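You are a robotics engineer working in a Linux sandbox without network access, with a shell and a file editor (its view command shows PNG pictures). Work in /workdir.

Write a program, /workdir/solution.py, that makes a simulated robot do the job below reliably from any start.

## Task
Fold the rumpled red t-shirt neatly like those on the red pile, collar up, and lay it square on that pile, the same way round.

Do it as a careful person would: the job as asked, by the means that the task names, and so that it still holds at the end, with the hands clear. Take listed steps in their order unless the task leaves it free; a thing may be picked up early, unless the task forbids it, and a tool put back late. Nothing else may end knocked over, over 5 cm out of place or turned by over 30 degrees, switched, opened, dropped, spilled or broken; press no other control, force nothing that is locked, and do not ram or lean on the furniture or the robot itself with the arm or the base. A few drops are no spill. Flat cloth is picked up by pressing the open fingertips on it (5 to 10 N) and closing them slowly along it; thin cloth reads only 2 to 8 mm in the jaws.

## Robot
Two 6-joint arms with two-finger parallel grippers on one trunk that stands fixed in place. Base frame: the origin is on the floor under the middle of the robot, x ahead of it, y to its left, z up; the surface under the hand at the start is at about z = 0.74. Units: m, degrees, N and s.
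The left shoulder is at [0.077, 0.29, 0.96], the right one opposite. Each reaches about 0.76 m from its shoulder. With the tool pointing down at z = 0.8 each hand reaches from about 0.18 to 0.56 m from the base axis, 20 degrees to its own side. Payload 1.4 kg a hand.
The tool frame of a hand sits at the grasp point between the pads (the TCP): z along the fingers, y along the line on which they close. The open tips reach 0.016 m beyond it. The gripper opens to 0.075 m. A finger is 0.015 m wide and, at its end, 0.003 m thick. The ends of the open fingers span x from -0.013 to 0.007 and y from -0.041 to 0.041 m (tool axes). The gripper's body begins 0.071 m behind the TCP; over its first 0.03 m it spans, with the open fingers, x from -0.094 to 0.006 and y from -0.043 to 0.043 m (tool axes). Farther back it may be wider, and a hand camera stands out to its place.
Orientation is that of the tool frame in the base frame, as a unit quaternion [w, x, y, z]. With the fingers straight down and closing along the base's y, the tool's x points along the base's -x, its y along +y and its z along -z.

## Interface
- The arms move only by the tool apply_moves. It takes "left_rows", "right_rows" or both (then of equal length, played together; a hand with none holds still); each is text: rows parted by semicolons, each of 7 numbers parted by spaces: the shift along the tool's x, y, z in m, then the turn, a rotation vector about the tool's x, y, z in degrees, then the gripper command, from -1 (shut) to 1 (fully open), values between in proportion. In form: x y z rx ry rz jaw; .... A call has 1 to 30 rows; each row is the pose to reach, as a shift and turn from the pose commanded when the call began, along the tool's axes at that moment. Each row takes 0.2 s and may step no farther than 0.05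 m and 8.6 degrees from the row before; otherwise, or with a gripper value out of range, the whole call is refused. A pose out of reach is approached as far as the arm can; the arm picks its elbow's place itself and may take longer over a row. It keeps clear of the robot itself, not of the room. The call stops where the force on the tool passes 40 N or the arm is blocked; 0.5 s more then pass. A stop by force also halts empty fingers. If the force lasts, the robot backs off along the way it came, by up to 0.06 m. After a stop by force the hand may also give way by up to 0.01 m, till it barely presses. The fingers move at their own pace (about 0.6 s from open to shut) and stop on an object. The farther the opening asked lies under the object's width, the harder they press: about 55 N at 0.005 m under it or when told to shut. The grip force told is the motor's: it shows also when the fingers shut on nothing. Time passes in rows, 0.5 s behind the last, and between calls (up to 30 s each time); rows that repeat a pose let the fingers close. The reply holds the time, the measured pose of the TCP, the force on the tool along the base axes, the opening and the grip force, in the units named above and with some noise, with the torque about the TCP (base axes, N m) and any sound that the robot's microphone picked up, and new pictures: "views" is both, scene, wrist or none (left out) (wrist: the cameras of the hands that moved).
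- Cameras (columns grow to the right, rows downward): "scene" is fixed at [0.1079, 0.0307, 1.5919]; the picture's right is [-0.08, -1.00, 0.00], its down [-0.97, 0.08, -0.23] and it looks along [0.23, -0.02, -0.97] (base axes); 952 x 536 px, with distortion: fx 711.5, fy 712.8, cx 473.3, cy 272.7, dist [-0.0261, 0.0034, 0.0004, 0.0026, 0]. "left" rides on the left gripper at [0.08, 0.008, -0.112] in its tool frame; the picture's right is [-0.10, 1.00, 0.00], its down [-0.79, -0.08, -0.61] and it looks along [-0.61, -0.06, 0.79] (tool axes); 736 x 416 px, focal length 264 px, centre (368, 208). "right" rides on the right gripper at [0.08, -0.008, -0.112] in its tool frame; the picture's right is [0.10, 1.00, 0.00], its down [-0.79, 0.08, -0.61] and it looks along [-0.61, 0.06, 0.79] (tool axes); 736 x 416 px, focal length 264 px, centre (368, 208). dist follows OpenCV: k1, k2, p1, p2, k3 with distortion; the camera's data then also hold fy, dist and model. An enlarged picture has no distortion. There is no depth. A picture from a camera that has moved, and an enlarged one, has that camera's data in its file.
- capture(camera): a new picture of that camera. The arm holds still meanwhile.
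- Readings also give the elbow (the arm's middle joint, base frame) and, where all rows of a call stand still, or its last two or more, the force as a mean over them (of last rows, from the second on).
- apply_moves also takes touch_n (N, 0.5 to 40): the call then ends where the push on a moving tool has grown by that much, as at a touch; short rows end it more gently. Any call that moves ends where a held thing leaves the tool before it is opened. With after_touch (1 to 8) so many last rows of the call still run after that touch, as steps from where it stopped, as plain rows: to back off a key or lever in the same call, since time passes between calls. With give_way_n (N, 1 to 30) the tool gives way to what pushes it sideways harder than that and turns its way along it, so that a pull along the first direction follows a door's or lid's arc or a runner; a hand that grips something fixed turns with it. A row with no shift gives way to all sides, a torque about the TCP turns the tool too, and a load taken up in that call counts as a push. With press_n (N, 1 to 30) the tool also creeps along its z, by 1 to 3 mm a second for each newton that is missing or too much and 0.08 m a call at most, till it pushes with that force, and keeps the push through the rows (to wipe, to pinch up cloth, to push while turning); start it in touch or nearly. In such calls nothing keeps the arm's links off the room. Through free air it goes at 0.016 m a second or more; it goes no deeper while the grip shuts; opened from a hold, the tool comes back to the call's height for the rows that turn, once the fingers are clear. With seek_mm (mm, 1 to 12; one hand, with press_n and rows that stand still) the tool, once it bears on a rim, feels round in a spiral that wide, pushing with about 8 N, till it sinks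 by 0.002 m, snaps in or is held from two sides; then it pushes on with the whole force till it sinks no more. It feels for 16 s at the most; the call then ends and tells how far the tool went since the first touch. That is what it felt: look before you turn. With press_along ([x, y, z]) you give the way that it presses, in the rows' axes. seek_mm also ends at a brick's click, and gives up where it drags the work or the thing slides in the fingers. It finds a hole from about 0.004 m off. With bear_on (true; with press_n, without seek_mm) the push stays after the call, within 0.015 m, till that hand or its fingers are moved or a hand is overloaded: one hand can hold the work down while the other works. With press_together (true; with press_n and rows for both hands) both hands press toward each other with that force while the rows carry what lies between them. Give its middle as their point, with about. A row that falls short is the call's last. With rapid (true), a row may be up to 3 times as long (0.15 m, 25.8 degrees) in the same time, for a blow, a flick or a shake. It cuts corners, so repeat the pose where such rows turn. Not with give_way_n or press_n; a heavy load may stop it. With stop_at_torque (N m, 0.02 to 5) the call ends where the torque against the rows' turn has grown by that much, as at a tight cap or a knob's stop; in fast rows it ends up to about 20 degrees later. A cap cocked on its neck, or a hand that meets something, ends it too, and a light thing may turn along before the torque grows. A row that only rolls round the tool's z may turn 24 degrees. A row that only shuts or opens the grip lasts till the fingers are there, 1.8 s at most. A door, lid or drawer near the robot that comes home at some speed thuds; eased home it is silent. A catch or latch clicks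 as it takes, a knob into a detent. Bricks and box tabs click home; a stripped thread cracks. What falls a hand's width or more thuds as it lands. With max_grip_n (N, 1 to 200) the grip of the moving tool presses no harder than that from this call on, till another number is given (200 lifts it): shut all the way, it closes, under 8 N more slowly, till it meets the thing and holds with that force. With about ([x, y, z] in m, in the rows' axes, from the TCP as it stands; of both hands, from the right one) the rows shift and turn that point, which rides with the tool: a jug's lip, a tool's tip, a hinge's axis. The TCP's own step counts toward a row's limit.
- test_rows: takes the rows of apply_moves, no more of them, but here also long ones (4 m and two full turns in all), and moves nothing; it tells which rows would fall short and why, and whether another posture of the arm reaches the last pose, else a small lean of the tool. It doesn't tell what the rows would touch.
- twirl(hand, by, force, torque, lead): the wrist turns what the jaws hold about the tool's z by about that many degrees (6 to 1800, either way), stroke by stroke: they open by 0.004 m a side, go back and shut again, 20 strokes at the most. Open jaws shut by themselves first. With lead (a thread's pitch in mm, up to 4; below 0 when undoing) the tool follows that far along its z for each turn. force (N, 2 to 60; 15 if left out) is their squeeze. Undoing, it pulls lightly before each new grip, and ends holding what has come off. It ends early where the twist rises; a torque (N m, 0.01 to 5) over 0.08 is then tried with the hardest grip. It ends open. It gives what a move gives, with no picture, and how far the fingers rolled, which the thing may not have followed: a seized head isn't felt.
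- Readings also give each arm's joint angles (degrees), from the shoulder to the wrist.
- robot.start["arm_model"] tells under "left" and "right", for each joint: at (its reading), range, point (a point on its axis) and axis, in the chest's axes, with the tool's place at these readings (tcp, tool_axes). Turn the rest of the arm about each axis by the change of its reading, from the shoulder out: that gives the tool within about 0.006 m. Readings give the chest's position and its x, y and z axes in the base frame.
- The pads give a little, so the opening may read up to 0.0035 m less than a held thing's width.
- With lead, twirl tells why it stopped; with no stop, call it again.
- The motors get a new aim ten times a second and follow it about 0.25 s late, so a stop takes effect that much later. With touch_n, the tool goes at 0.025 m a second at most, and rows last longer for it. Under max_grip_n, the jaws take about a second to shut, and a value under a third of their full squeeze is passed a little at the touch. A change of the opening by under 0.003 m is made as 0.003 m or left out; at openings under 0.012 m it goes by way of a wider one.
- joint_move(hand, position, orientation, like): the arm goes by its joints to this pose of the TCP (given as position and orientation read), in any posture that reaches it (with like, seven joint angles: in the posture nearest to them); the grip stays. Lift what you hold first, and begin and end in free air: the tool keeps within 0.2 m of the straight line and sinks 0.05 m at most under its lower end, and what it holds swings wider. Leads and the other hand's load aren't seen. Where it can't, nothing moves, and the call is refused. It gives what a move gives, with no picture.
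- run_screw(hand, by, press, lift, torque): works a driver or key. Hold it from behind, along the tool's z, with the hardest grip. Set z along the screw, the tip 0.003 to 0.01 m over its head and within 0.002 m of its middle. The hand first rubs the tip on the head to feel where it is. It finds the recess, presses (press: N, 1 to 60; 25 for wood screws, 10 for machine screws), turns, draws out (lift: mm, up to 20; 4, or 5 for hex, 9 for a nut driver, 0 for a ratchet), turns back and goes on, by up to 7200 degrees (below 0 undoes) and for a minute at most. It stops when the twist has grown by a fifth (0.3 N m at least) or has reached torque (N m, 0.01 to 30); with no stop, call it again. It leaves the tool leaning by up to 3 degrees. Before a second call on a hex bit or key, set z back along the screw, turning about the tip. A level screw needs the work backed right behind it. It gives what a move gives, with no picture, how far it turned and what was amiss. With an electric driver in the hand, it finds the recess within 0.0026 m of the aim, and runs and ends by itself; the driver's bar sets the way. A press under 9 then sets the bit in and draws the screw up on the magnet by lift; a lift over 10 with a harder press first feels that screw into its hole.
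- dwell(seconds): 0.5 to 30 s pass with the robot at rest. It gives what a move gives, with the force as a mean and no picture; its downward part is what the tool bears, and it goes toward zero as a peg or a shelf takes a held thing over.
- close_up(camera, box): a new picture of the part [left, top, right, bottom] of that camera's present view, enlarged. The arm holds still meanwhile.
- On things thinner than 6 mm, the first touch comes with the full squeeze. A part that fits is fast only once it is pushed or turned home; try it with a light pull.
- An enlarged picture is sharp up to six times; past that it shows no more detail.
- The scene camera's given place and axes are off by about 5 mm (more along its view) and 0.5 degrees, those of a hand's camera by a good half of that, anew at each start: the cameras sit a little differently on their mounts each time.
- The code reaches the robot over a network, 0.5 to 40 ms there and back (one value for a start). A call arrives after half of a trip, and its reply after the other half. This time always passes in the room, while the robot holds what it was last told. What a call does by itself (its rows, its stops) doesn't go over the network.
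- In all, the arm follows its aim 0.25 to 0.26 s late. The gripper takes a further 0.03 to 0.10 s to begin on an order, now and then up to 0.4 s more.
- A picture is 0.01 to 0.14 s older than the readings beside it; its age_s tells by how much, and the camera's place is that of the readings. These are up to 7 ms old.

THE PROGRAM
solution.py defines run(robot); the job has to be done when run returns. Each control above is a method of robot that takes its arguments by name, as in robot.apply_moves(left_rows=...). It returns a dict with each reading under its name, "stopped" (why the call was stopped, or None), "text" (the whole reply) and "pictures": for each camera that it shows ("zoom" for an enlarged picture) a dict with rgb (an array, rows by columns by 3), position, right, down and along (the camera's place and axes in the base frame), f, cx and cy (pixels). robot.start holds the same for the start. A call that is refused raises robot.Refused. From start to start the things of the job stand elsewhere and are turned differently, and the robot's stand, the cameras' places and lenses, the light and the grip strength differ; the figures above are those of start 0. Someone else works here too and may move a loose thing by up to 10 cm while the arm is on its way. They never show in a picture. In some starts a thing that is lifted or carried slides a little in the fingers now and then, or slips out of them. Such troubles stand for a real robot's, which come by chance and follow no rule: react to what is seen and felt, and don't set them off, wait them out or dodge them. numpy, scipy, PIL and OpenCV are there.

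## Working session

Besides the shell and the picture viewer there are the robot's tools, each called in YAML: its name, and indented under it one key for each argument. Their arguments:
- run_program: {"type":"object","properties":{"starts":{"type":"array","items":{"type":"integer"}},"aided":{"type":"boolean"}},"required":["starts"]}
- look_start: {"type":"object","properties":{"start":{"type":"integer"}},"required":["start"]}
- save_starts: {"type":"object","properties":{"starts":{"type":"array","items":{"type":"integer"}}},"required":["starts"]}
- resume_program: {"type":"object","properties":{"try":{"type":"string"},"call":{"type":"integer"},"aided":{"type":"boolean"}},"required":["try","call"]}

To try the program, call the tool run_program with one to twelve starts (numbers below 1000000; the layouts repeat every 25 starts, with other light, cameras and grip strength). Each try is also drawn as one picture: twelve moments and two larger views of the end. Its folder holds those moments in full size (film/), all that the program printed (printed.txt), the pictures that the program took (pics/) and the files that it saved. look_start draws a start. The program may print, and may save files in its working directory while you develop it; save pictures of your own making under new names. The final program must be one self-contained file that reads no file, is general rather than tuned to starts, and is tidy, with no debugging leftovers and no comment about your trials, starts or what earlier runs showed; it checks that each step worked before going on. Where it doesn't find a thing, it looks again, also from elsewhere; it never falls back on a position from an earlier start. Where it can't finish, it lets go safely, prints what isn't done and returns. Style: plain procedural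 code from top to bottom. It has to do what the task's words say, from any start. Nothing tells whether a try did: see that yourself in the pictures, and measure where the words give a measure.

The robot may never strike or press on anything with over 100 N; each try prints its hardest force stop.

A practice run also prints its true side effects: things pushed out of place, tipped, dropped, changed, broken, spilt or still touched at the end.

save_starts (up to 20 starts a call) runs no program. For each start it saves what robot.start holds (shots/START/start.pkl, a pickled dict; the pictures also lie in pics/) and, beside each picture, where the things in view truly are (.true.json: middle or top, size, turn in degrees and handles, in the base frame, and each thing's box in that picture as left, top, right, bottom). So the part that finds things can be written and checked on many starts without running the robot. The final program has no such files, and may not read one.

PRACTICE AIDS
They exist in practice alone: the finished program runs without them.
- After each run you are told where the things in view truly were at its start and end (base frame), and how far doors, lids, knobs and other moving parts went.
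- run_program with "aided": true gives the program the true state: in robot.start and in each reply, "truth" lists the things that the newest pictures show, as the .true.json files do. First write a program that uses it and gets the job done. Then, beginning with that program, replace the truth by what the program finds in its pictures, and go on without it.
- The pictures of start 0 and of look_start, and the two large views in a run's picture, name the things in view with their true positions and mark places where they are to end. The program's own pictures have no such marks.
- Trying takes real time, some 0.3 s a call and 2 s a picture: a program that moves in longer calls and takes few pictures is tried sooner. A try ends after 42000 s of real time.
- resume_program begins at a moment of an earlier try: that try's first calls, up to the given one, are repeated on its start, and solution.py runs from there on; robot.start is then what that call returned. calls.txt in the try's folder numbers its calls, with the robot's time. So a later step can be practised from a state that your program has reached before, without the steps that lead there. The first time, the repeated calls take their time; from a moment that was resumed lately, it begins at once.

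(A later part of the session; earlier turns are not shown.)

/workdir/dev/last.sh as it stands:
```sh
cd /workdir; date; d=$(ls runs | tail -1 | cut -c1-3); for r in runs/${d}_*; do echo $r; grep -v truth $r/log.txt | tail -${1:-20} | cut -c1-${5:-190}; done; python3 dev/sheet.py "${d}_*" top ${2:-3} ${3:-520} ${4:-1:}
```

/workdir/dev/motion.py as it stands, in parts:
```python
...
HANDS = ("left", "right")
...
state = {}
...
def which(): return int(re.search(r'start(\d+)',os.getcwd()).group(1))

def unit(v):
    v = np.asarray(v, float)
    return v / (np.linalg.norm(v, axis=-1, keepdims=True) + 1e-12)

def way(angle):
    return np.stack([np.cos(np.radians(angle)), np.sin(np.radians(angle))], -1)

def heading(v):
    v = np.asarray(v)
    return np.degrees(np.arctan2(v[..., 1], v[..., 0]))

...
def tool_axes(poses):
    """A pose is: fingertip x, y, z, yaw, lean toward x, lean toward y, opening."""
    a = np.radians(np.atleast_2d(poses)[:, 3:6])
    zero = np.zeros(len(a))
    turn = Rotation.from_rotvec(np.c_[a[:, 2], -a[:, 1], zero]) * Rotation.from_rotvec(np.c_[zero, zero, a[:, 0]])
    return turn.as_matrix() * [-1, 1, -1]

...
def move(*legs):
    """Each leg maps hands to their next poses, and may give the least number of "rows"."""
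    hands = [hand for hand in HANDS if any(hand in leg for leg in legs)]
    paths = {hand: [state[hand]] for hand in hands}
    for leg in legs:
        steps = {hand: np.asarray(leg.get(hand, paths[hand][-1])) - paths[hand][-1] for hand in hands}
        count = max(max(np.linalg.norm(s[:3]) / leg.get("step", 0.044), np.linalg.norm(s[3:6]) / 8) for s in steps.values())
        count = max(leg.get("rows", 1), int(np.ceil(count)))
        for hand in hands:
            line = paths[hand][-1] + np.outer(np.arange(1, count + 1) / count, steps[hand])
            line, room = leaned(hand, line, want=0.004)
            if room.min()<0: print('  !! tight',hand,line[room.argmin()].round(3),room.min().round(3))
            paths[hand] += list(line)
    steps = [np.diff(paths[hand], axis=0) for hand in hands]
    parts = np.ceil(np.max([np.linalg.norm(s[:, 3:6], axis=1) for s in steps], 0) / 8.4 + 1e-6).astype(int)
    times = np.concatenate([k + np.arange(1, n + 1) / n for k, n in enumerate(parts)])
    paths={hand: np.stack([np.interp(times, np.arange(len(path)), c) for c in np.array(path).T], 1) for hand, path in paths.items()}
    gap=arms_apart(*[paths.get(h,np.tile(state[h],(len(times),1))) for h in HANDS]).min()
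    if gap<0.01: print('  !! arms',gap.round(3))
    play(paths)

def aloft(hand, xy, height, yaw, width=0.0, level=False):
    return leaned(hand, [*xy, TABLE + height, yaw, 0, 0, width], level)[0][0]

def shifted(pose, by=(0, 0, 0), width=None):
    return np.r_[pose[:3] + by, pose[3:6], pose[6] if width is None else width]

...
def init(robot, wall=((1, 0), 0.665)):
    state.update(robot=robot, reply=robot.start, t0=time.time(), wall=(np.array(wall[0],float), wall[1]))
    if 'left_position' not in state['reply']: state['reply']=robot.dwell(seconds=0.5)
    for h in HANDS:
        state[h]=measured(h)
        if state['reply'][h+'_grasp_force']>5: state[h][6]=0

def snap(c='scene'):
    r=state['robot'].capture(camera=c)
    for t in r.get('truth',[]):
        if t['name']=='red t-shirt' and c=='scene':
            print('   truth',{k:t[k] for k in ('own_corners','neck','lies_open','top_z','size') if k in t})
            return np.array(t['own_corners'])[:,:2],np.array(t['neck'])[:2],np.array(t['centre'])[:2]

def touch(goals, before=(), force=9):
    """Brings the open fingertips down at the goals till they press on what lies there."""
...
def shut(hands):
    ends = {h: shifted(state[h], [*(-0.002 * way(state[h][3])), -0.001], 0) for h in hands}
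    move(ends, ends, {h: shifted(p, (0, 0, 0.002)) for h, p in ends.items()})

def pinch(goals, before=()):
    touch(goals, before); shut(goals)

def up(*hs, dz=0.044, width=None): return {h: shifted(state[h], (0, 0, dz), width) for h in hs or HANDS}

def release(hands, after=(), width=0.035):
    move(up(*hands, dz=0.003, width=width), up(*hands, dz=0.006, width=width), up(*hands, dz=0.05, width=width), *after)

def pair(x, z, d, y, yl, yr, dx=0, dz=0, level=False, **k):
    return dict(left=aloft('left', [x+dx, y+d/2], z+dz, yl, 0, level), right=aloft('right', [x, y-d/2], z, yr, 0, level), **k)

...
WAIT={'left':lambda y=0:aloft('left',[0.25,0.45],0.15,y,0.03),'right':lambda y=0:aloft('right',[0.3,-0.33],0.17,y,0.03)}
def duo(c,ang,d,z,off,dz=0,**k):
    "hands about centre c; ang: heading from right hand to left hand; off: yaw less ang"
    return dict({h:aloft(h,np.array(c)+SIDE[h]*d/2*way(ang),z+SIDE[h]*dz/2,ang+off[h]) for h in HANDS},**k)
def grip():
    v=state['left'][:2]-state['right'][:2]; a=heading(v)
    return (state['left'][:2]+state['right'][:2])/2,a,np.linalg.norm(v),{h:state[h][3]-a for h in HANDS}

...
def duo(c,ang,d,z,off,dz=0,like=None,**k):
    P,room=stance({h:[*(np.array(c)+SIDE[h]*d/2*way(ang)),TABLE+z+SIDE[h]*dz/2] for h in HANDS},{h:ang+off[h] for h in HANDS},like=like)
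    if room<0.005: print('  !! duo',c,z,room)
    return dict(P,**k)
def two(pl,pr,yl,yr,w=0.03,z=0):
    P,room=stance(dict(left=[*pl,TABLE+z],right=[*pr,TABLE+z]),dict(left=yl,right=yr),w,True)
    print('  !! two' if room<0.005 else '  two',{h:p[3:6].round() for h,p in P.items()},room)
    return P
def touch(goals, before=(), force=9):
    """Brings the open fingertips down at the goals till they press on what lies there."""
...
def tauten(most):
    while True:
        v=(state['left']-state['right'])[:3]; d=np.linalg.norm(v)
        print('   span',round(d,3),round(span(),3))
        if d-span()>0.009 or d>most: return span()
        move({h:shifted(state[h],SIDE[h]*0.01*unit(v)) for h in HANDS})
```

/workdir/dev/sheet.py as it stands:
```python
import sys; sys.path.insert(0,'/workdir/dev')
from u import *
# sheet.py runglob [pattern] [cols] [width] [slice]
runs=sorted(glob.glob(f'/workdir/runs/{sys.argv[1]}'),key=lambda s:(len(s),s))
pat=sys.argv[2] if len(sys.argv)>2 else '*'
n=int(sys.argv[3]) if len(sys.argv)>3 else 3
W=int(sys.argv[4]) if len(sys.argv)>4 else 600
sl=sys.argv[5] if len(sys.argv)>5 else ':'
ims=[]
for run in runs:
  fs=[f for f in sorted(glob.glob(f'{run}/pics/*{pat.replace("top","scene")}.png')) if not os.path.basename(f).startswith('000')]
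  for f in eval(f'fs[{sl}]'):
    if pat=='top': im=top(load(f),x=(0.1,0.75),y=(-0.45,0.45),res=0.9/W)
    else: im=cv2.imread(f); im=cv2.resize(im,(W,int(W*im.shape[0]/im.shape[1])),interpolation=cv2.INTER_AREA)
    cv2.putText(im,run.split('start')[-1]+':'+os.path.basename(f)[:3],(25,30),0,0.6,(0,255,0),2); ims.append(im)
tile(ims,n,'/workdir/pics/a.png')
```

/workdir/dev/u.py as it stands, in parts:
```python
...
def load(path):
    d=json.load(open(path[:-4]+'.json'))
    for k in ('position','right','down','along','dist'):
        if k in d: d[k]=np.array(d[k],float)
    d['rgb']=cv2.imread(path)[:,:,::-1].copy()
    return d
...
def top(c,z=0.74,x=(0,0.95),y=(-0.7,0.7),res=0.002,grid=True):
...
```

```bash
cd /workdir; bash dev/last.sh 30 4 480 1: 230 | sed 's/F=[^w]*//g; s/\] \[[^]]*\] e/] e/g'; python3 dev/sheet.py '019*' '*' 3 640 1:
```

```text
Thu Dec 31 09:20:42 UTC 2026
runs/019_start50
[23] t=37.9 lr | [0.529 0.245 0.743] e=[1. 2. 4.] w=0.0396 | [ 0.521 -0.031  0.745] e=[-3.  6.  6.] w=0.0399  
[48] t=39.1 lr | [0.529 0.241 0.744] e=[ 3. -3.  4.] w=0.0023 | [ 0.521 -0.027  0.745] e=[-1. 10.  5.] w=0.0023  
[154] t=46.2 lr | [0.295 0.227 0.82 ] e=[ 5.  1. -2.] w=0.0023 | [ 0.288 -0.039  0.822] e=[-2.  7.  0.] w=0.0023  
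[174] t=47.4 lr | [0.22  0.225 0.753] e=[ 5. -1.  1.] w=0.0023 | [ 0.214 -0.038  0.754] e=[-1.  8.  2.] w=0.0023  
[192] t=50.3 lr | [0.253 0.452 0.891] e=[3. 2. 1.] w=0.0284 | [ 0.296 -0.325  0.91 ] e=[-4.  5.  0.] w=0.0284  
  two {'left': array([-10.,  30.,  -5.]), 'right': array([-10., -15.,   3.])} 0.02385511694877218
[216] t=54.6 lr | [0.585 0.016 0.748] e=[5. 1. 7.] w=0.0284 | [0.227 0.02  0.748] e=[-5.  6.  7.] w=0.0284  
[241] t=55.8 lr | [0.587 0.017 0.749] e=[9. 1. 7.] w=0.0 | [0.222 0.019 0.749] e=[-8.  5.  7.] w=0.003  
[295] t=59.1 lr | [0.57  0.179 1.108] e=[1. 4. 0.] w=0.0 | [ 0.363 -0.11   1.082] e=[-3.  4. -0.] w=0.0026  
   span 0.354 0.356
[306] t=59.8 lr | [0.575 0.187 1.109] e=[1. 3. 0.] w=0.0 | [ 0.356 -0.118  1.082] e=[-4.  4.  0.] w=0.0026  
   span 0.374 0.376
[318] t=60.6 lr | [0.581 0.196 1.109] e=[1. 4. 0.] w=0.0 | [ 0.35  -0.127  1.081] e=[-4.  3. -0.] w=0.0026  
   span 0.394 0.397
[328] t=61.3 lr | [0.587 0.204 1.111] e=[2. 4. 2.] w=0.0 | [ 0.346 -0.135  1.08 ] e=[-3.  3. -0.] w=0.0026  
   span 0.414 0.418
[404] t=65.7 lr | [0.612 0.188 0.761] e=[1. 3. 1.] w=0.0 | [ 0.367 -0.153  0.758] e=[-5.  5.  1.] w=0.0026  
[442] t=69.8 lr | [0.253 0.451 0.889] e=[ 3.  1. -1.] w=0.031 | [ 0.298 -0.327  0.909] e=[-2.  3. -1.] w=0.0307  
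  two {'left': array([-50.,  26., -31.]), 'right': array([-5., 40., -3.])} 0.0217137442958725
[452] t=73.4 lr | [0.375 0.116 0.748] e=[1. 3. 4.] w=0.0307 | [0.482 0.041 0.747] e=[-4.  6.  3.] w=0.0307  
[454] t=74.3 lr | [0.381 0.119 0.749] e=[8. 5. 4.] w=0.0063 | [0.482 0.042 0.748] e=[-2.  7.  3.] w=0.0  ['stops so far: 1, the hardest at 40 N', 'stopped in row
```

View /workdir/pics/a.png

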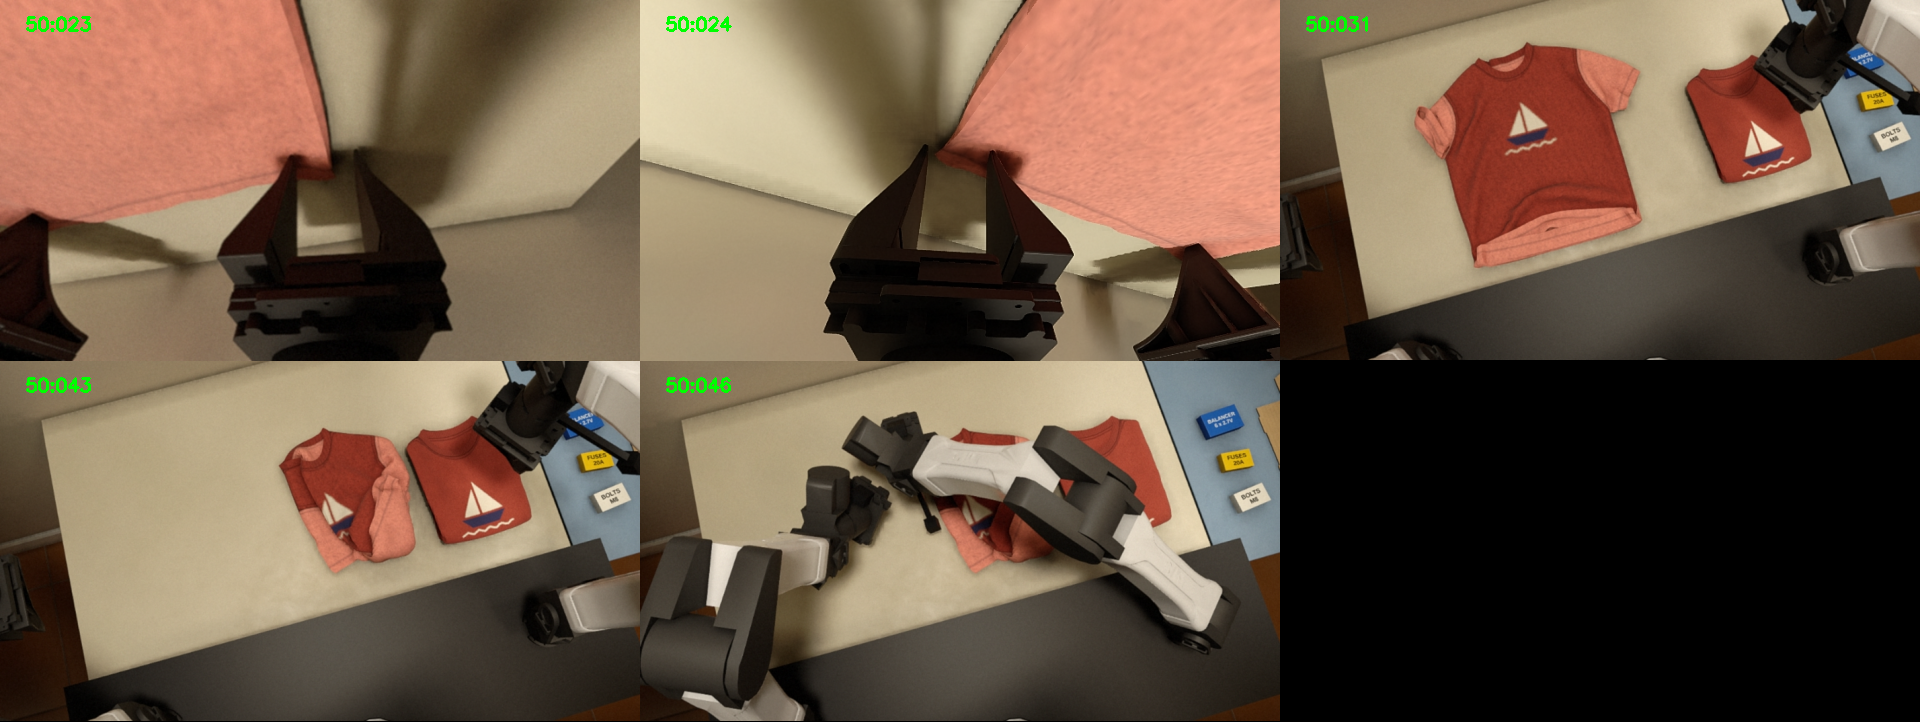

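```bash
cd /workdir; python3 - <<'E'
s=open('dev/motion.py').read()
s=s.replace("""    steps = [np.diff(paths[hand], axis=0) for hand in hands]
    parts = np.ceil(np.max([np.linalg.norm(s[:, 3:6], axis=1) for s in steps], 0) / 8.4 + 1e-6).astype(int)
""","""    turns = [Rotation.from_matrix(tool_axes(paths[hand])) for hand in hands]
    parts = (np.degrees(np.max([(t[:-1].inv() * t[1:]).magnitude() for t in turns], 0)) // 8.3 + 1).astype(int)
""").replace("np.linalg.norm(s[3:6]) / 8)","np.linalg.norm(s[3:6]) / 7.5)")
s+='''
def pinch(goals, before=()):
    for k in range(3):
        touch(goals, before); shut(goals)
        goals={h:g for h,g in goals.items() if state['reply'][h+'_width']<0.0012}
        if not goals: return
        before=[up(*goals,dz=0.02)]
        goals={h:shifted(g,0.01*unit((state['left']+state['right']-2*g)[:3]*[1,1,0])) for h,g in goals.items()}
    snap(); raise SystemExit
'''
open('dev/motion.py','w').write(s)
E
cat > solution.py <<'E'
import sys; sys.path.insert(0,'/workdir/dev')
from motion import *
from motion import print
def run(robot):
    init(robot); A=53; N=way(A-90)
    mid=np.array([0.438,0.06])
    pinch(two(mid-0.058*N,mid+0.058*N,A-90,A+90,0.03,0.007))
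    c,a,d,off=grip(); y=-0.297
    move(up(),duo(c,a-15,d,0.2,off),duo([0.43,-0.05],105,d,0.3,off),duo([0.45,y],90,d,0.3,off),duo([0.46,y],90,d,0.29,off,rows=3)); snap('left')
    move(duo([0.43,y],90,d,0.26,off),duo([0.255,y],90,d,0.085,off,step=0.035),duo([0.225,y],90,d,0.062,off))
    release(HANDS,[duo([0.3,y],90,0.3,0.2,off),dict(left=aloft('left',[0.4,0.1],0.25,-30,0.03),right=aloft('right',[0.3,-0.55],0.25,0,0.03))],0.02); snap()
    robot.close_up(camera='scene',box=[560,60,860,290])
E
python3 dev/dry.py
```

```text
dry time 17.9
```

resume_program:
  try: "018_start50"
  call: 31
  aided: true

```text
start 50: the program ran to its end; ended at 87 s after 8 calls; force stops 0; side effects: none; picture: runs/020_start50/film.png
truly, at the start (base frame, m): red t-shirt middle [0.372, 0.009, 0.762], its own corners (two of the hem, then the upper outer ends) [[0.334, -0.031, 0.743], [0.374, 0.016, 0.742], [0.426, -0.036, 0.741], [0.289, 0.1, 0.741]], the middle of its top edge [0.402, 0.059, 0.742], 22% lying open; folded red t-shirt middle [0.333, -0.297, 0.771], turned -89.0 degrees; folded red t-shirt middle [0.344, -0.304, 0.75], turned -91.0 degrees
truly, at the end (base frame, m): red t-shirt middle [0.359, -0.271, 0.791], its own corners (two of the hem, then the upper outer ends) [[0.367, -0.206, 0.782], [0.381, -0.371, 0.783], [0.401, -0.318, 0.794], [0.411, -0.196, 0.747]], the middle of its top edge [0.48, -0.293, 0.8], 36% lying open; fuse pack middle [0.305, -0.547, 0.748], turned -95.0 degrees; bolt pack middle [0.23, -0.547, 0.748], turned -83.0 degrees; balancer pack middle [0.385, -0.547, 0.749], turned -86.0 degrees; flat card box inner wall middle [0.31, -0.657, 0.741], turned to -0.0 degrees (shut 90.0, open 0.0); flat card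 box wall top middle [0.31, -0.688, 0.741], turned to -0.0 degrees (shut 90.0, open 0.0); flat card box front wall middle [0.31, -0.719, 0.741], turned to -0.0 degrees (shut 90.0, open 0.0); flat card box right front ear middle [0.191, -0.72, 0.741], turned to -0.0 degrees (shut 90.0, open 0.0); flat card box left front ear middle [0.429, -0.72, 0.741], turned to -0.0 degrees (shut 90.0, open 0.0); folded red t-shirt middle [0.333, -0.297, 0.771], turned -89.0 degrees; folded red t-shirt middle [0.344, -0.304, 0.75], turned -91.0 degrees; flat card box middle [0.31, -0.82, 0.741], turned -180.0 degrees; flat card box right side middle [0.191, -0.82, 0.741], turned to -0.0 degrees (shut 90.0, open 0.0); flat card box left side middle [0.429, -0.82, 0.741], turned to -0.0 degrees (shut 90.0, open 0.0)
truly, parts that move: flat card box inner wall turns from 90 (shut) to 0 (open) degrees: -0 at the start, -0 to -0 on the way, -0 at the end; flat card box wall top turns from 90 (shut) to 0 (open) degrees: -0 at the start, -0 to -0 on the way, -0 at the end; flat card box front wall turns from 90 (shut) to 0 (open) degrees: -0 at the start, -0 to -0 on the way, -0 at the end; flat card box right front ear turns from 90 (shut) to 0 (open) degrees: -0 at the start, -0 to -0 on the way, -0 at the end; flat card box left front ear turns from 90 (shut) to 0 (open) degrees: -0 at the start, -0 to -0 on the way, -0 at the end; flat card box right side turns from 90 (shut) to 0 (open) degrees: -0 at the start, -0 to -0 on the way, -0 at the end; flat card box left side turns from 90 (shut) to 0 (open) degrees: -0 at the start, -0 to -0 on the way, -0 at the end
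```

```bash
cd /workdir; bash dev/last.sh 30 4 480 1: 330 | sed 's/\] \[[^]]*\] e/] e/g'; python3 dev/sheet.py '020*' '*' 3 640 1:
```

```text
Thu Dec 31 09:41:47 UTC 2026
runs/020_start50
  two {'left': array([-37.,  20., -15.]), 'right': array([113., -14.,  32.])} 0.01544316303590848
[82] t=72.8 lr | [0.392 0.092 0.747] e=[ 0. -3.  1.] F=[-2.1, 1.1, 7.3] w=0.0277 | [0.483 0.026 0.751] e=[-1.  1.  5.] F=[-6.0, -3.2, 4.1] w=0.0284  
[160] t=74.5 lr | [0.393 0.091 0.748] e=[ 3. -5.  1.] F=[-0.7, 0.2, 4.3] w=0.0026 | [0.482 0.027 0.751] e=[-3.  3.  4.] F=[-2.4, -2.3, 3.5] w=0.002  
[299] t=79.1 lr | [ 0.456 -0.238  1.026] e=[-4. -1. -4.] F=[5.3, -9.5, 2.2] w=0.0023 | [ 0.458 -0.354  1.031] e=[-2.  3.  1.] F=[-2.3, -0.2, 0.4] w=0.0017  
[408] t=82.2 lr | [ 0.225 -0.239  0.801] e=[-0. -2. -1.] F=[-1.6, 9.4, -0.9] w=0.0023 | [ 0.227 -0.355  0.803] e=[2. 2. 1.] F=[1.0, 0.0, 1.9] w=0.0017  
[473] t=86.4 lr | [0.4   0.099 0.987] e=[-0. -1. -3.] F=[-6.4, 4.2, -3.5] w=0.03 | [ 0.3  -0.55  0.99] e=[0. 0. 0.] F=[4.3, -3.0, 2.1] w=0.03  
```

View /workdir/pics/a.png

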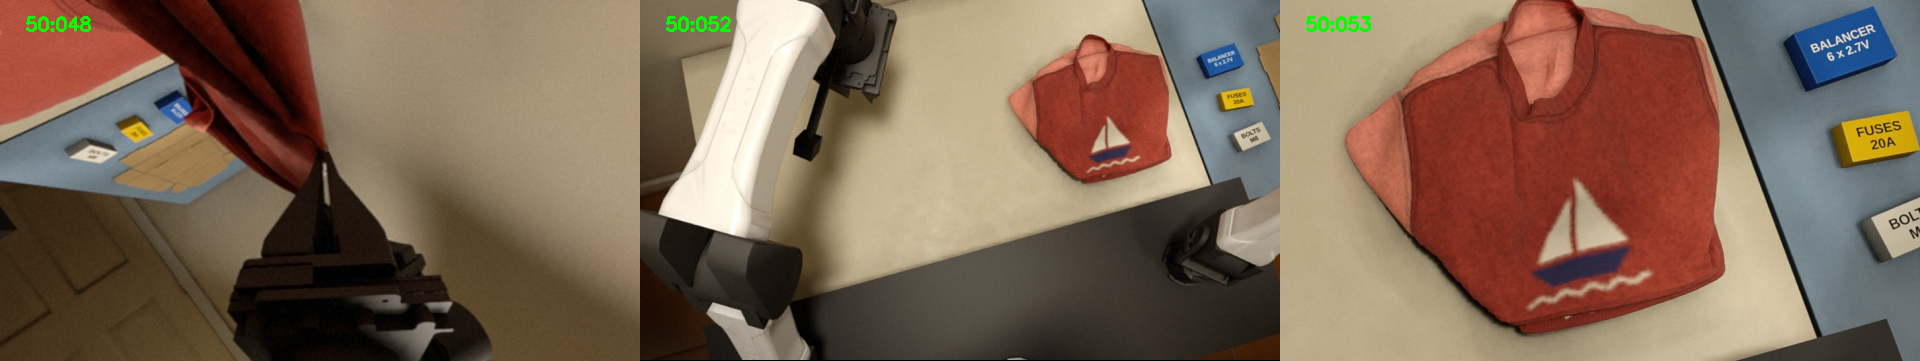

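```bash
cd /workdir; cat > solution.py <<'E'
import sys; sys.path.insert(0,'/workdir/dev')
from motion import *
from motion import print
def run(robot):
    init(robot); A=53; N=way(A-90)
    mid=np.array([0.445,0.07])
    touch(two(mid-0.068*N,mid+0.068*N,[A,A-180],[A],0.055,0.005)); snap('left'); snap('right'); shut(HANDS)
    c,a,d,off=grip(); y=-0.297; d-=0.004
    move(up(),duo(c,a-15,d,0.2,off),duo([0.43,-0.05],105,d,0.3,off),duo([0.45,y],90,d,0.3,off),duo([0.46,y],90,d,0.29,off,rows=3)); snap('left')
    move(duo([0.42,y],90,d,0.25,off),duo([0.255,y],90,d,0.085,off,step=0.035),duo([0.225,y],90,d,0.062,off))
    release(HANDS,[duo([0.3,y],90,0.3,0.2,off),dict(left=aloft('left',[0.4,0.1],0.25,-30,0.03),right=aloft('right',[0.3,-0.55],0.25,0,0.03))],0.03); snap()
E
python3 dev/dry.py; grep two /tmp/dry_start0/log.txt
```

```text
dry time 15.9
  two {'left': array([53., -3., -4.]), 'right': array([53., 12., 16.])} 0.02247495558882908
```

resume_program:
  try: "018_start50"
  call: 31
  aided: true

```text
start 50: the program ran to its end; ended at 85 s after 9 calls; force stops 0; side effects: none; picture: runs/021_start50/film.png
truly, at the start (base frame, m): red t-shirt middle [0.372, 0.009, 0.762], its own corners (two of the hem, then the upper outer ends) [[0.334, -0.031, 0.743], [0.374, 0.016, 0.742], [0.426, -0.036, 0.741], [0.289, 0.1, 0.741]], the middle of its top edge [0.402, 0.059, 0.742], 22% lying open; folded red t-shirt middle [0.333, -0.297, 0.771], turned -89.0 degrees; folded red t-shirt middle [0.344, -0.304, 0.75], turned -91.0 degrees
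truly, at the end (base frame, m): red t-shirt middle [0.301, -0.305, 0.799], its own corners (two of the hem, then the upper outer ends) [[0.358, -0.349, 0.791], [0.343, -0.387, 0.79], [0.329, -0.268, 0.805], [0.362, -0.309, 0.791]], the middle of its top edge [0.407, -0.258, 0.793], 27% lying open; fuse pack middle [0.305, -0.547, 0.748], turned -95.0 degrees; bolt pack middle [0.23, -0.547, 0.748], turned -83.0 degrees; balancer pack middle [0.385, -0.547, 0.749], turned -86.0 degrees; flat card box inner wall middle [0.31, -0.657, 0.741], turned to -0.0 degrees (shut 90.0, open 0.0); flat card box wall top middle [0.31, -0.688, 0.741], turned to -0.0 degrees (shut 90.0, open 0.0); flat card box front wall middle [0.31, -0.719, 0.741], turned to -0.0 degrees (shut 90.0, open 0.0); flat card box left front ear middle [0.429, -0.72, 0.741], turned to -0.0 degrees (shut 90.0, open 0.0); folded red t-shirt middle [0.333, -0.297, 0.771], turned -89.0 degrees; folded red t-shirt middle [0.344, -0.304, 0.75], turned -91.0 degrees; flat card box middle [0.31, -0.82, 0.741], turned -180.0 degrees; flat card box left side middle [0.429, -0.82, 0.741], turned to -0.0 degrees (shut 90.0, open 0.0)
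truly, parts that move: flat card box inner wall turns from 90 (shut) to 0 (open) degrees: -0 at the start, -0 to -0 on the way, -0 at the end; flat card box wall top turns from 90 (shut) to 0 (open) degrees: -0 at the start, -0 to -0 on the way, -0 at the end; flat card box front wall turns from 90 (shut) to 0 (open) degrees: -0 at the start, -0 to -0 on the way, -0 at the end; flat card box left front ear turns from 90 (shut) to 0 (open) degrees: -0 at the start, -0 to -0 on the way, -0 at the end; flat card box left side turns from 90 (shut) to 0 (open) degrees: -0 at the start, -0 to -0 on the way, -0 at the end
```

```bash
cd /workdir; bash dev/last.sh 30 4 480 1: 330 | sed 's/\] \[[^]]*\] e/] e/g'; d=$(ls runs | tail -1); python3 dev/sheet.py $d '*' 4 480 1:
```

```text
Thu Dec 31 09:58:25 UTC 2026
runs/021_start50
  two {'left': array([53., -3., -4.]), 'right': array([53., 12., 16.])} 0.02247495558882908
[62] t=71.7 lr | [0.39  0.11  0.746] e=[-1. -1.  2.] F=[-3.1, 1.5, 7.8] w=0.0554 | [0.499 0.031 0.749] e=[-0.  2.  5.] F=[-5.7, -4.1, 4.8] w=0.0548  
[159] t=73.5 lr | [0.397 0.102 0.746] e=[ 7. -7.  1.] F=[4.5, -1.8, 1.8] w=0.0023 | [0.494 0.037 0.749] e=[-4.  9.  4.] F=[2.0, 3.7, 3.9] w=0.0026  
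[338] t=78.2 lr | [ 0.452 -0.237  1.031] e=[-8. -6.  1.] F=[-2.4, 1.7, -1.7] w=0.0023 | [ 0.46  -0.354  1.032] e=[-0.  9.  2.] F=[-1.5, 2.6, -1.7] w=0.0026  
[462] t=81.2 lr | [ 0.224 -0.241  0.806] e=[ -1. -10.   4.] F=[5.4, -10.5, -0.7] w=0.0023 | [ 0.228 -0.355  0.802] e=[3. 8. 0.] F=[3.6, 3.6, 0.4] w=0.0026  
[542] t=84.8 lr | [0.4   0.098 0.986] e=[-0. -2. -4.] F=[5.3, -3.3, 1.4] w=0.03 | [ 0.3   -0.548  0.989] e=[-0.  2. -1.] F=[0.6, 0.5, -0.3] w=0.03  
```

View /workdir/pics/a.png

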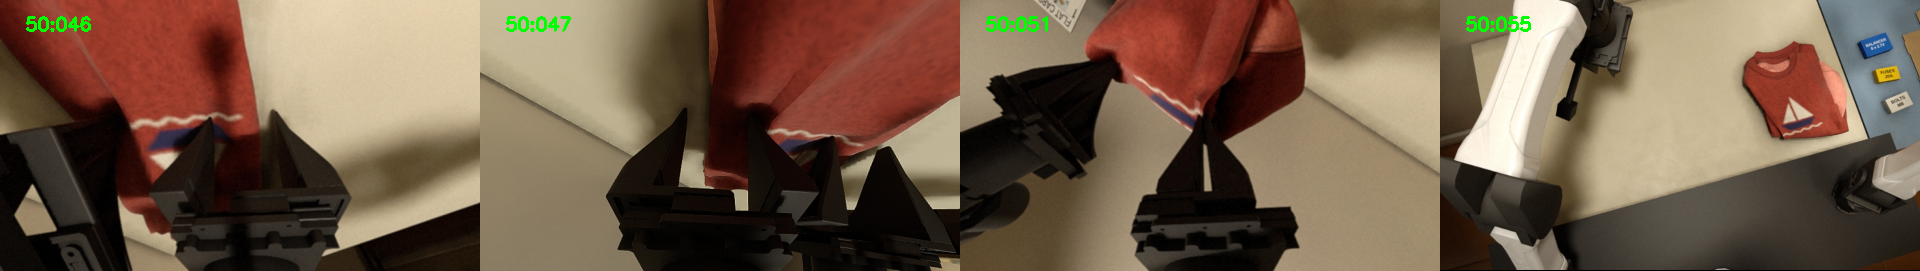

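```bash
cd /workdir; grep -v truth runs/021_start50/log.txt | sed 's/F=[^w]*//g' | cut -c1-200; python3 - <<'E'
import sys; sys.path.insert(0,'dev')
from u import *
r='runs/021_start50/pics/'
a=top(load(r+'055_scene.png'),z=0.795,x=(0.17,0.5),y=(-0.45,-0.15),res=0.0008)
b=top(load('runs/018_start50/pics/041_scene.png'),z=0.78,x=(0.17,0.5),y=(-0.45,-0.15),res=0.0008)
c=cv2.imread(r+'051_left.png')
cv2.imwrite('pics/a.png',np.hstack([a[:412],b[:412],c[:412]]))
E
```

```text
  two {'left': array([53., -3., -4.]), 'right': array([53., 12., 16.])} 0.02247495558882908
[62] t=71.7 lr | [0.39  0.11  0.746] [53. -3. -4.] e=[-1. -1.  2.] w=0.0554 | [0.499 0.031 0.749] [53. 12. 16.] e=[-0.  2.  5.] w=0.0548  
[159] t=73.5 lr | [0.397 0.102 0.746] [53. -2. -6.] e=[ 7. -7.  1.] w=0.0023 | [0.494 0.037 0.749] [53. 11. 18.] e=[-4.  9.  4.] w=0.0026  
[338] t=78.2 lr | [ 0.452 -0.237  1.031] [ 14.  39. -42.] e=[-8. -6.  1.] w=0.0023 | [ 0.46  -0.354  1.032] [ 0. 20.  2.] e=[-0.  9.  2.] w=0.0026  
[462] t=81.2 lr | [ 0.224 -0.241  0.806] [ -0.  -0. -23.] e=[ -1. -10.   4.] w=0.0023 | [ 0.228 -0.355  0.802] [0. 1. 2.] e=[3. 8. 0.] w=0.0026  
[542] t=84.8 lr | [0.4   0.098 0.986] [-30.   8.  -5.] e=[-0. -2. -4.] w=0.03 | [ 0.3   -0.548  0.989] [-0.  3. -4.] e=[-0.  2. -1.] w=0.03  
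```

View /workdir/pics/a.png

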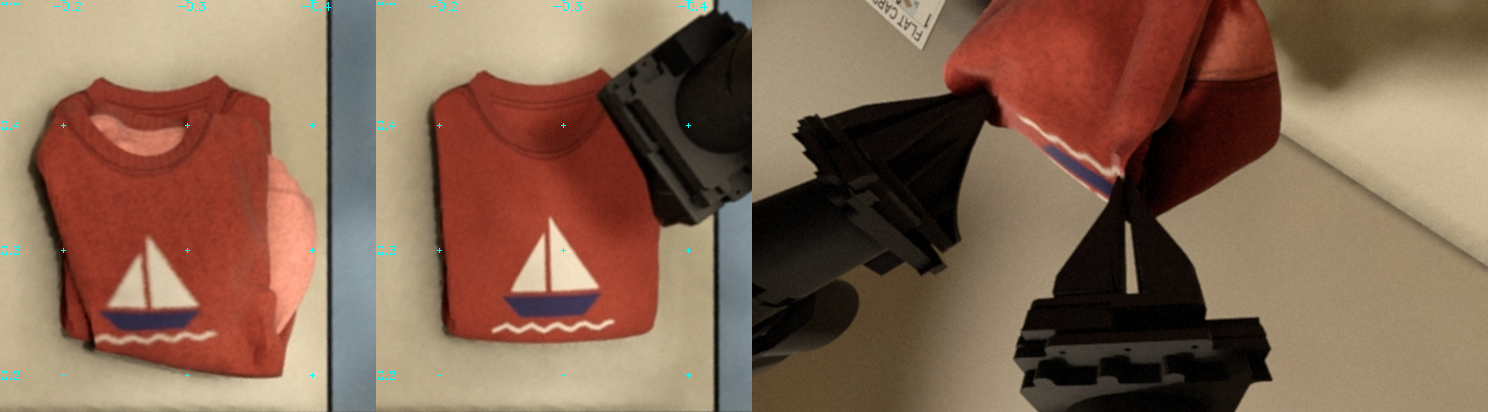

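```bash
cd /workdir; cat > solution.py <<'E'
import sys; sys.path.insert(0,'/workdir/dev')
from motion import *
from motion import print
DRY=[[[0.29,-0.205],[0.295,-0.135],[0.426,-0.046],[0.252,0.055],[0.386,0.046],[0.35,-0.05]],
[[0.344,-0.121],[0.418,-0.14],[0.606,-0.03],[0.214,0.2],[0.466,0.179],[0.4,0.02]],
[[0.25,0.241],[0.25,-0.034],[0.53,-0.106],[0.53,0.339],[0.40,0.11],[0.42,0.11]]]
def run(robot):
    init(robot); v=which()//25%4
    hem=np.array([0.297,-0.046])
    move(dict(left=aloft('left',[0.3,0.3],0.03,0,0),right=aloft('right',[0.3,-0.3],0.15,55,0)),dict(right=aloft('right',[0.3,-0.3],0.12,55,0),rows=3)); snap('left'); snap('right')
    robot.close_up(camera='scene',box=[250,100,700,353])
    pinch(dict(right=aloft('right',hem,0.003,55,0.03,True)),[dict(left=aloft('left',[0.27,0.3],0.15,0,0.03),right=aloft('right',hem,0.15,55,0.03))])
    move(dict(right=aloft('right',hem-[0,0.02],0.088,55)),dict(right=aloft('right',[0.30,-0.24],0.103,15)))
    c,n,m=snap()
    cuff=c[3]+[0.025,-0.028]
    pinch(dict(left=aloft('left',cuff,0,0,0.03,True)))
    d=0.38; k=(0.02,-10,10)
    move(up('left',dz=0.088),pair(0.42,0.35,0.35,*k),pair(0.595,0.40,d,*k,dz=0.04),pair(0.55,0.32,d,*k,dz=0.04),pair(0.37,0.125,d,*k,dz=0.02),pair(0.27,0.04,d,*k,dx=-0.02,dz=-0.02))
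    W=[dict(left=WAIT['left'](),right=aloft('right',[0.3,-0.33],0.17,30,0.035))]
    release(HANDS,W); c,n,m=snap()
    pr=c[2]+0.033*unit(m-c[2]); pl=c[3]+0.033*unit(m-c[3]); pl[0]=max(pl[0],0.235)
    pinch(two(pl,pr,30,35,0.035))
    c,a,d,off=grip(); y=0.1
    D=lambda x,z,**k: duo([x,y],90,d,z,off,**k)
    move(up(),duo(c+[0,0.02],120,d,0.22,off),D(0.3,0.37)); d=tauten(0.45)
    x0=0.26
    move(D(x0-0.02,0.34),D(x0+0.01,0.29),D(x0+0.24,0.09),D(x0+0.32,0.02))
    release(HANDS,W); c,n,m=snap()
    b=unit(c[0]-c[1]); a=np.array([b[1],-b[0]]); ins=[0.018,0.025][v%2]
    pinch(two(c[0]+ins*a-0.004*b,c[1]+ins*a+0.004*b,heading(a),heading(a),0.045))
    c,a,d,off=grip()
    move(up(),D(0.45,0.26),D(0.56,0.45)); d=tauten(0.30)
    move(D(0.62,0.43),D(0.60,0.39),D(0.41,0.20),D(0.27,0.05),D(0.22,0.012))
    release(HANDS,W,0.03); c,n,m=snap()
E
python3 dev/dry.py
```

```text
dry time 57.8
```

run_program:
  starts: [100,125,150,175]
  aided: true

```text
start 100: the program ran to its end; ended at 60 s after 31 calls; force stops 0; side effects: none; picture: runs/022_start100/film.png
truly, at the start (base frame, m): red t-shirt middle [0.372, 0.009, 0.762], its own corners (two of the hem, then the upper outer ends) [[0.334, -0.031, 0.743], [0.374, 0.016, 0.742], [0.426, -0.036, 0.741], [0.289, 0.1, 0.741]], the middle of its top edge [0.402, 0.059, 0.742], 22% lying open; folded red t-shirt middle [0.333, -0.297, 0.771], turned -89.0 degrees; folded red t-shirt middle [0.344, -0.304, 0.75], turned -91.0 degrees; balancer pack middle [0.385, -0.547, 0.749], turned -86.0 degrees; fuse pack middle [0.305, -0.547, 0.748], turned -95.0 degrees; bolt pack middle [0.23, -0.547, 0.748], turned -83.0 degrees
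truly, at the end (base frame, m): red t-shirt middle [0.417, 0.096, 0.745], its own corners (two of the hem, then the upper outer ends) [[0.199, 0.248, 0.75], [0.211, -0.04, 0.746], [0.512, -0.065, 0.741], [0.525, 0.259, 0.741]], the middle of its top edge [0.608, 0.108, 0.742], 88% lying open; folded red t-shirt middle [0.333, -0.297, 0.771], turned -89.0 degrees; folded red t-shirt middle [0.344, -0.304, 0.75], turned -91.0 degrees; bolt pack middle [0.23, -0.547, 0.748], turned -83.0 degrees; balancer pack middle [0.385, -0.547, 0.749], turned -86.0 degrees
truly, parts that move: flat card box inner wall turns from 90 (shut) to 0 (open) degrees: -0 at the start, -0 to -0 on the way, -0 at the end

start 125: the program ran to its end; ended at 60 s after 29 calls; force stops 0; side effects: none; picture: runs/022_start125/film.png
truly, at the start (base frame, m): red t-shirt middle [0.372, 0.009, 0.762], its own corners (two of the hem, then the upper outer ends) [[0.334, -0.031, 0.743], [0.374, 0.016, 0.742], [0.426, -0.036, 0.741], [0.289, 0.1, 0.741]], the middle of its top edge [0.402, 0.059, 0.742], 22% lying open; folded red t-shirt middle [0.333, -0.297, 0.771], turned -89.0 degrees; folded red t-shirt middle [0.344, -0.304, 0.75], turned -91.0 degrees; balancer pack middle [0.385, -0.547, 0.749], turned -86.0 degrees; fuse pack middle [0.305, -0.547, 0.748], turned -95.0 degrees; bolt pack middle [0.23, -0.547, 0.748], turned -83.0 degrees
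truly, at the end (base frame, m): red t-shirt middle [0.415, 0.093, 0.745], its own corners (two of the hem, then the upper outer ends) [[0.195, 0.24, 0.742], [0.2, -0.061, 0.754], [0.497, -0.073, 0.741], [0.511, 0.255, 0.741]], the middle of its top edge [0.609, 0.097, 0.742], 90% lying open; folded red t-shirt middle [0.333, -0.297, 0.771], turned -89.0 degrees; folded red t-shirt middle [0.344, -0.304, 0.75], turned -91.0 degrees; fuse pack middle [0.305, -0.547, 0.748], turned -95.0 degrees; bolt pack middle [0.23, -0.547, 0.748], turned -83.0 degrees; balancer pack middle [0.385, -0.547, 0.749], turned -86.0 degrees; flat card box inner wall middle [0.31, -0.657, 0.741], turned to -0.0 degrees (shut 90.0, open 0.0); flat card box wall top middle [0.31, -0.688, 0.741], turned to -0.0 degrees (shut 90.0, open 0.0); flat card box front wall middle [0.31, -0.719, 0.741], turned to -0.0 degrees (shut 90.0, open 0.0); flat card box right front ear middle [0.191, -0.72, 0.741], turned to -0.0 degrees (shut 90.0, open 0.0)
truly, parts that move: flat card box front wall turns from 90 (shut) to 0 (open) degrees: -0 at the start, -0 to -0 on the way, -0 at the end; flat card box inner wall turns from 90 (shut) to 0 (open) degrees: -0 at the start, -0 to -0 on the way, -0 at the end; flat card box wall top turns from 90 (shut) to 0 (open) degrees: -0 at the start, -0 to -0 on the way, -0 at the end; flat card box right front ear turns from 90 (shut) to 0 (open) degrees: -0 at the start, -0 to -0 on the way, -0 at the end

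start 150: the program ran to its end; ended at 58 s after 29 calls; force stops 0; side effects: none; picture: runs/022_start150/film.png
truly, at the start (base frame, m): red t-shirt middle [0.372, 0.009, 0.762], its own corners (two of the hem, then the upper outer ends) [[0.334, -0.031, 0.743], [0.374, 0.016, 0.742], [0.426, -0.036, 0.741], [0.289, 0.1, 0.741]], the middle of its top edge [0.402, 0.059, 0.742], 22% lying open; folded red t-shirt middle [0.333, -0.297, 0.771], turned -89.0 degrees; folded red t-shirt middle [0.344, -0.304, 0.75], turned -91.0 degrees
truly, at the end (base frame, m): red t-shirt middle [0.418, 0.11, 0.745], its own corners (two of the hem, then the upper outer ends) [[0.196, 0.255, 0.742], [0.201, -0.056, 0.752], [0.517, -0.089, 0.741], [0.504, 0.264, 0.741]], the middle of its top edge [0.61, 0.123, 0.742], 91% lying open; folded red t-shirt middle [0.333, -0.297, 0.771], turned -89.0 degrees; folded red t-shirt middle [0.344, -0.304, 0.75], turned -91.0 degrees; balancer pack middle [0.385, -0.547, 0.749], turned -86.0 degrees

start 175: the program ran to its end; ended at 60 s after 30 calls; force stops 0; side effects: none; picture: runs/022_start175/film.png
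truly, at the start (base frame, m): red t-shirt middle [0.372, 0.009, 0.762], its own corners (two of the hem, then the upper outer ends) [[0.334, -0.031, 0.743], [0.374, 0.016, 0.742], [0.426, -0.036, 0.741], [0.289, 0.1, 0.741]], the middle of its top edge [0.402, 0.059, 0.742], 22% lying open; folded red t-shirt middle [0.333, -0.297, 0.771], turned -89.0 degrees; folded red t-shirt middle [0.344, -0.304, 0.75], turned -91.0 degrees
truly, at the end (base frame, m): red t-shirt middle [0.41, 0.091, 0.745], its own corners (two of the hem, then the upper outer ends) [[0.191, 0.241, 0.742], [0.201, -0.065, 0.75], [0.484, -0.072, 0.741], [0.517, 0.24, 0.741]], the middle of its top edge [0.603, 0.09, 0.742], 89% lying open; folded red t-shirt middle [0.333, -0.297, 0.771], turned -89.0 degrees; folded red t-shirt middle [0.344, -0.304, 0.75], turned -91.0 degrees; fuse pack middle [0.305, -0.547, 0.748], turned -95.0 degrees; bolt pack middle [0.23, -0.547, 0.748], turned -83.0 degrees; balancer pack middle [0.385, -0.547, 0.749], turned -86.0 degrees
truly, parts that move: flat card box inner wall turns from 90 (shut) to 0 (open) degrees: -0 at the start, -0 to -0 on the way, -0 at the end; flat card box wall top turns from 90 (shut) to 0 (open) degrees: -0 at the start, -0 to -0 on the way, -0 at the end; flat card box front wall turns from 90 (shut) to 0 (open) degrees: -0 at the start, -0 to -0 on the way, -0 at the end
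```

```bash
cd /workdir; bash dev/last.sh 1 3 520 1: 100; for r in runs/022_*; do head -1 $r/log.txt | grep -o 'w=[0-9.]*' | xargs; grep -E 'span|!!' $r/log.txt | xargs;  grep -o 'w=0.00[0-9]*' $r/log.txt | xargs; done
```

```text
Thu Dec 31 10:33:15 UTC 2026
runs/022_start100
[1824] t=59.8 lr | [0.248 0.45  0.89 ] [0. 0. 0.] e=[-2.  0.  0.] F=[-3.4, -3.8, -1.1] w=0.0302 | [ 
runs/022_start125
[1819] t=59.7 lr | [0.25  0.451 0.89 ] [ 0. -0.  0.] e=[-0.  1. -0.] F=[-0.4, -1.0, 0.0] w=0.0302 | 
runs/022_start150
[1843] t=58.3 lr | [0.247 0.45  0.891] [ 0. -0.  0.] e=[-3. -0.  1.] F=[-2.8, -1.6, -0.6] w=0.0303 |
runs/022_start175
[1820] t=59.6 lr | [0.25  0.451 0.891] [ 0. -0.  0.] e=[-0.  1.  1.] F=[-2.9, -1.7, -1.1] w=0.03 | [
w=0.0 w=0.0
span 0.363 0.362 span 0.383 0.381 span 0.403 0.398 span 0.423 0.414 span 0.265 0.264 span 0.285 0.277 span 0.305 0.289
w=0.0029 w=0.0027 w=0.0021 w=0.002 w=0.0027 w=0.0034 w=0.0016 w=0.0033 w=0.0016 w=0.0033 w=0.0016 w=0.0033 w=0.0016 w=0.0033 w=0.0016 w=0.0033 w=0.0016 w=0.0023 w=0.0059 w=0.0022 w=0.0034 w=0.0022 w=0.0034 w=0.0022 w=0.0034 w=0.0022 w=0.0034
w=0.0 w=0.0
span 0.379 0.378 span 0.399 0.396 span 0.419 0.412 span 0.439 0.427 span 0.29 0.289 span 0.31 0.302
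w=0.002 w=0.002 w=0.0029 w=0.0025 w=0.002 w=0.0021 w=0.0018 w=0.002 w=0.0017 w=0.002 w=0.0017 w=0.002 w=0.0018 w=0.002 w=0.0018 w=0.002 w=0.0017 w=0.0022 w=0.0027 w=0.0022 w=0.0027 w=0.0022 w=0.0027 w=0.0022 w=0.0027
w=0.0 w=0.0
span 0.38 0.38 span 0.4 0.397 span 0.42 0.412 span 0.44 0.423 span 0.297 0.294 span 0.317 0.31
w=0.0032 w=0.0031 w=0.0031 w=0.0028 w=0.0031 w=0.0037 w=0.0027 w=0.0025 w=0.0026 w=0.0025 w=0.0026 w=0.0025 w=0.0026 w=0.0025 w=0.0026 w=0.0025 w=0.0026 w=0.0024 w=0.002 w=0.0024 w=0.0019 w=0.0024 w=0.0019 w=0.0023 w=0.0019
w=0.0 w=0.0
span 0.374 0.377 span 0.394 0.394 span 0.414 0.411 span 0.434 0.425 span 0.454 0.439 span 0.285 0.286 span 0.305 0.3
w=0.0027 w=0.0027 w=0.0031 w=0.0031 w=0.0027 w=0.0027 w=0.0016 w=0.0027 w=0.0016 w=0.0027 w=0.0016 w=0.0027 w=0.0016 w=0.0027 w=0.0016 w=0.0027 w=0.0016 w=0.0027 w=0.0016 w=0.002 w=0.0031 w=0.002 w=0.0027 w=0.002 w=0.0027 w=0.002 w=0.0027
```

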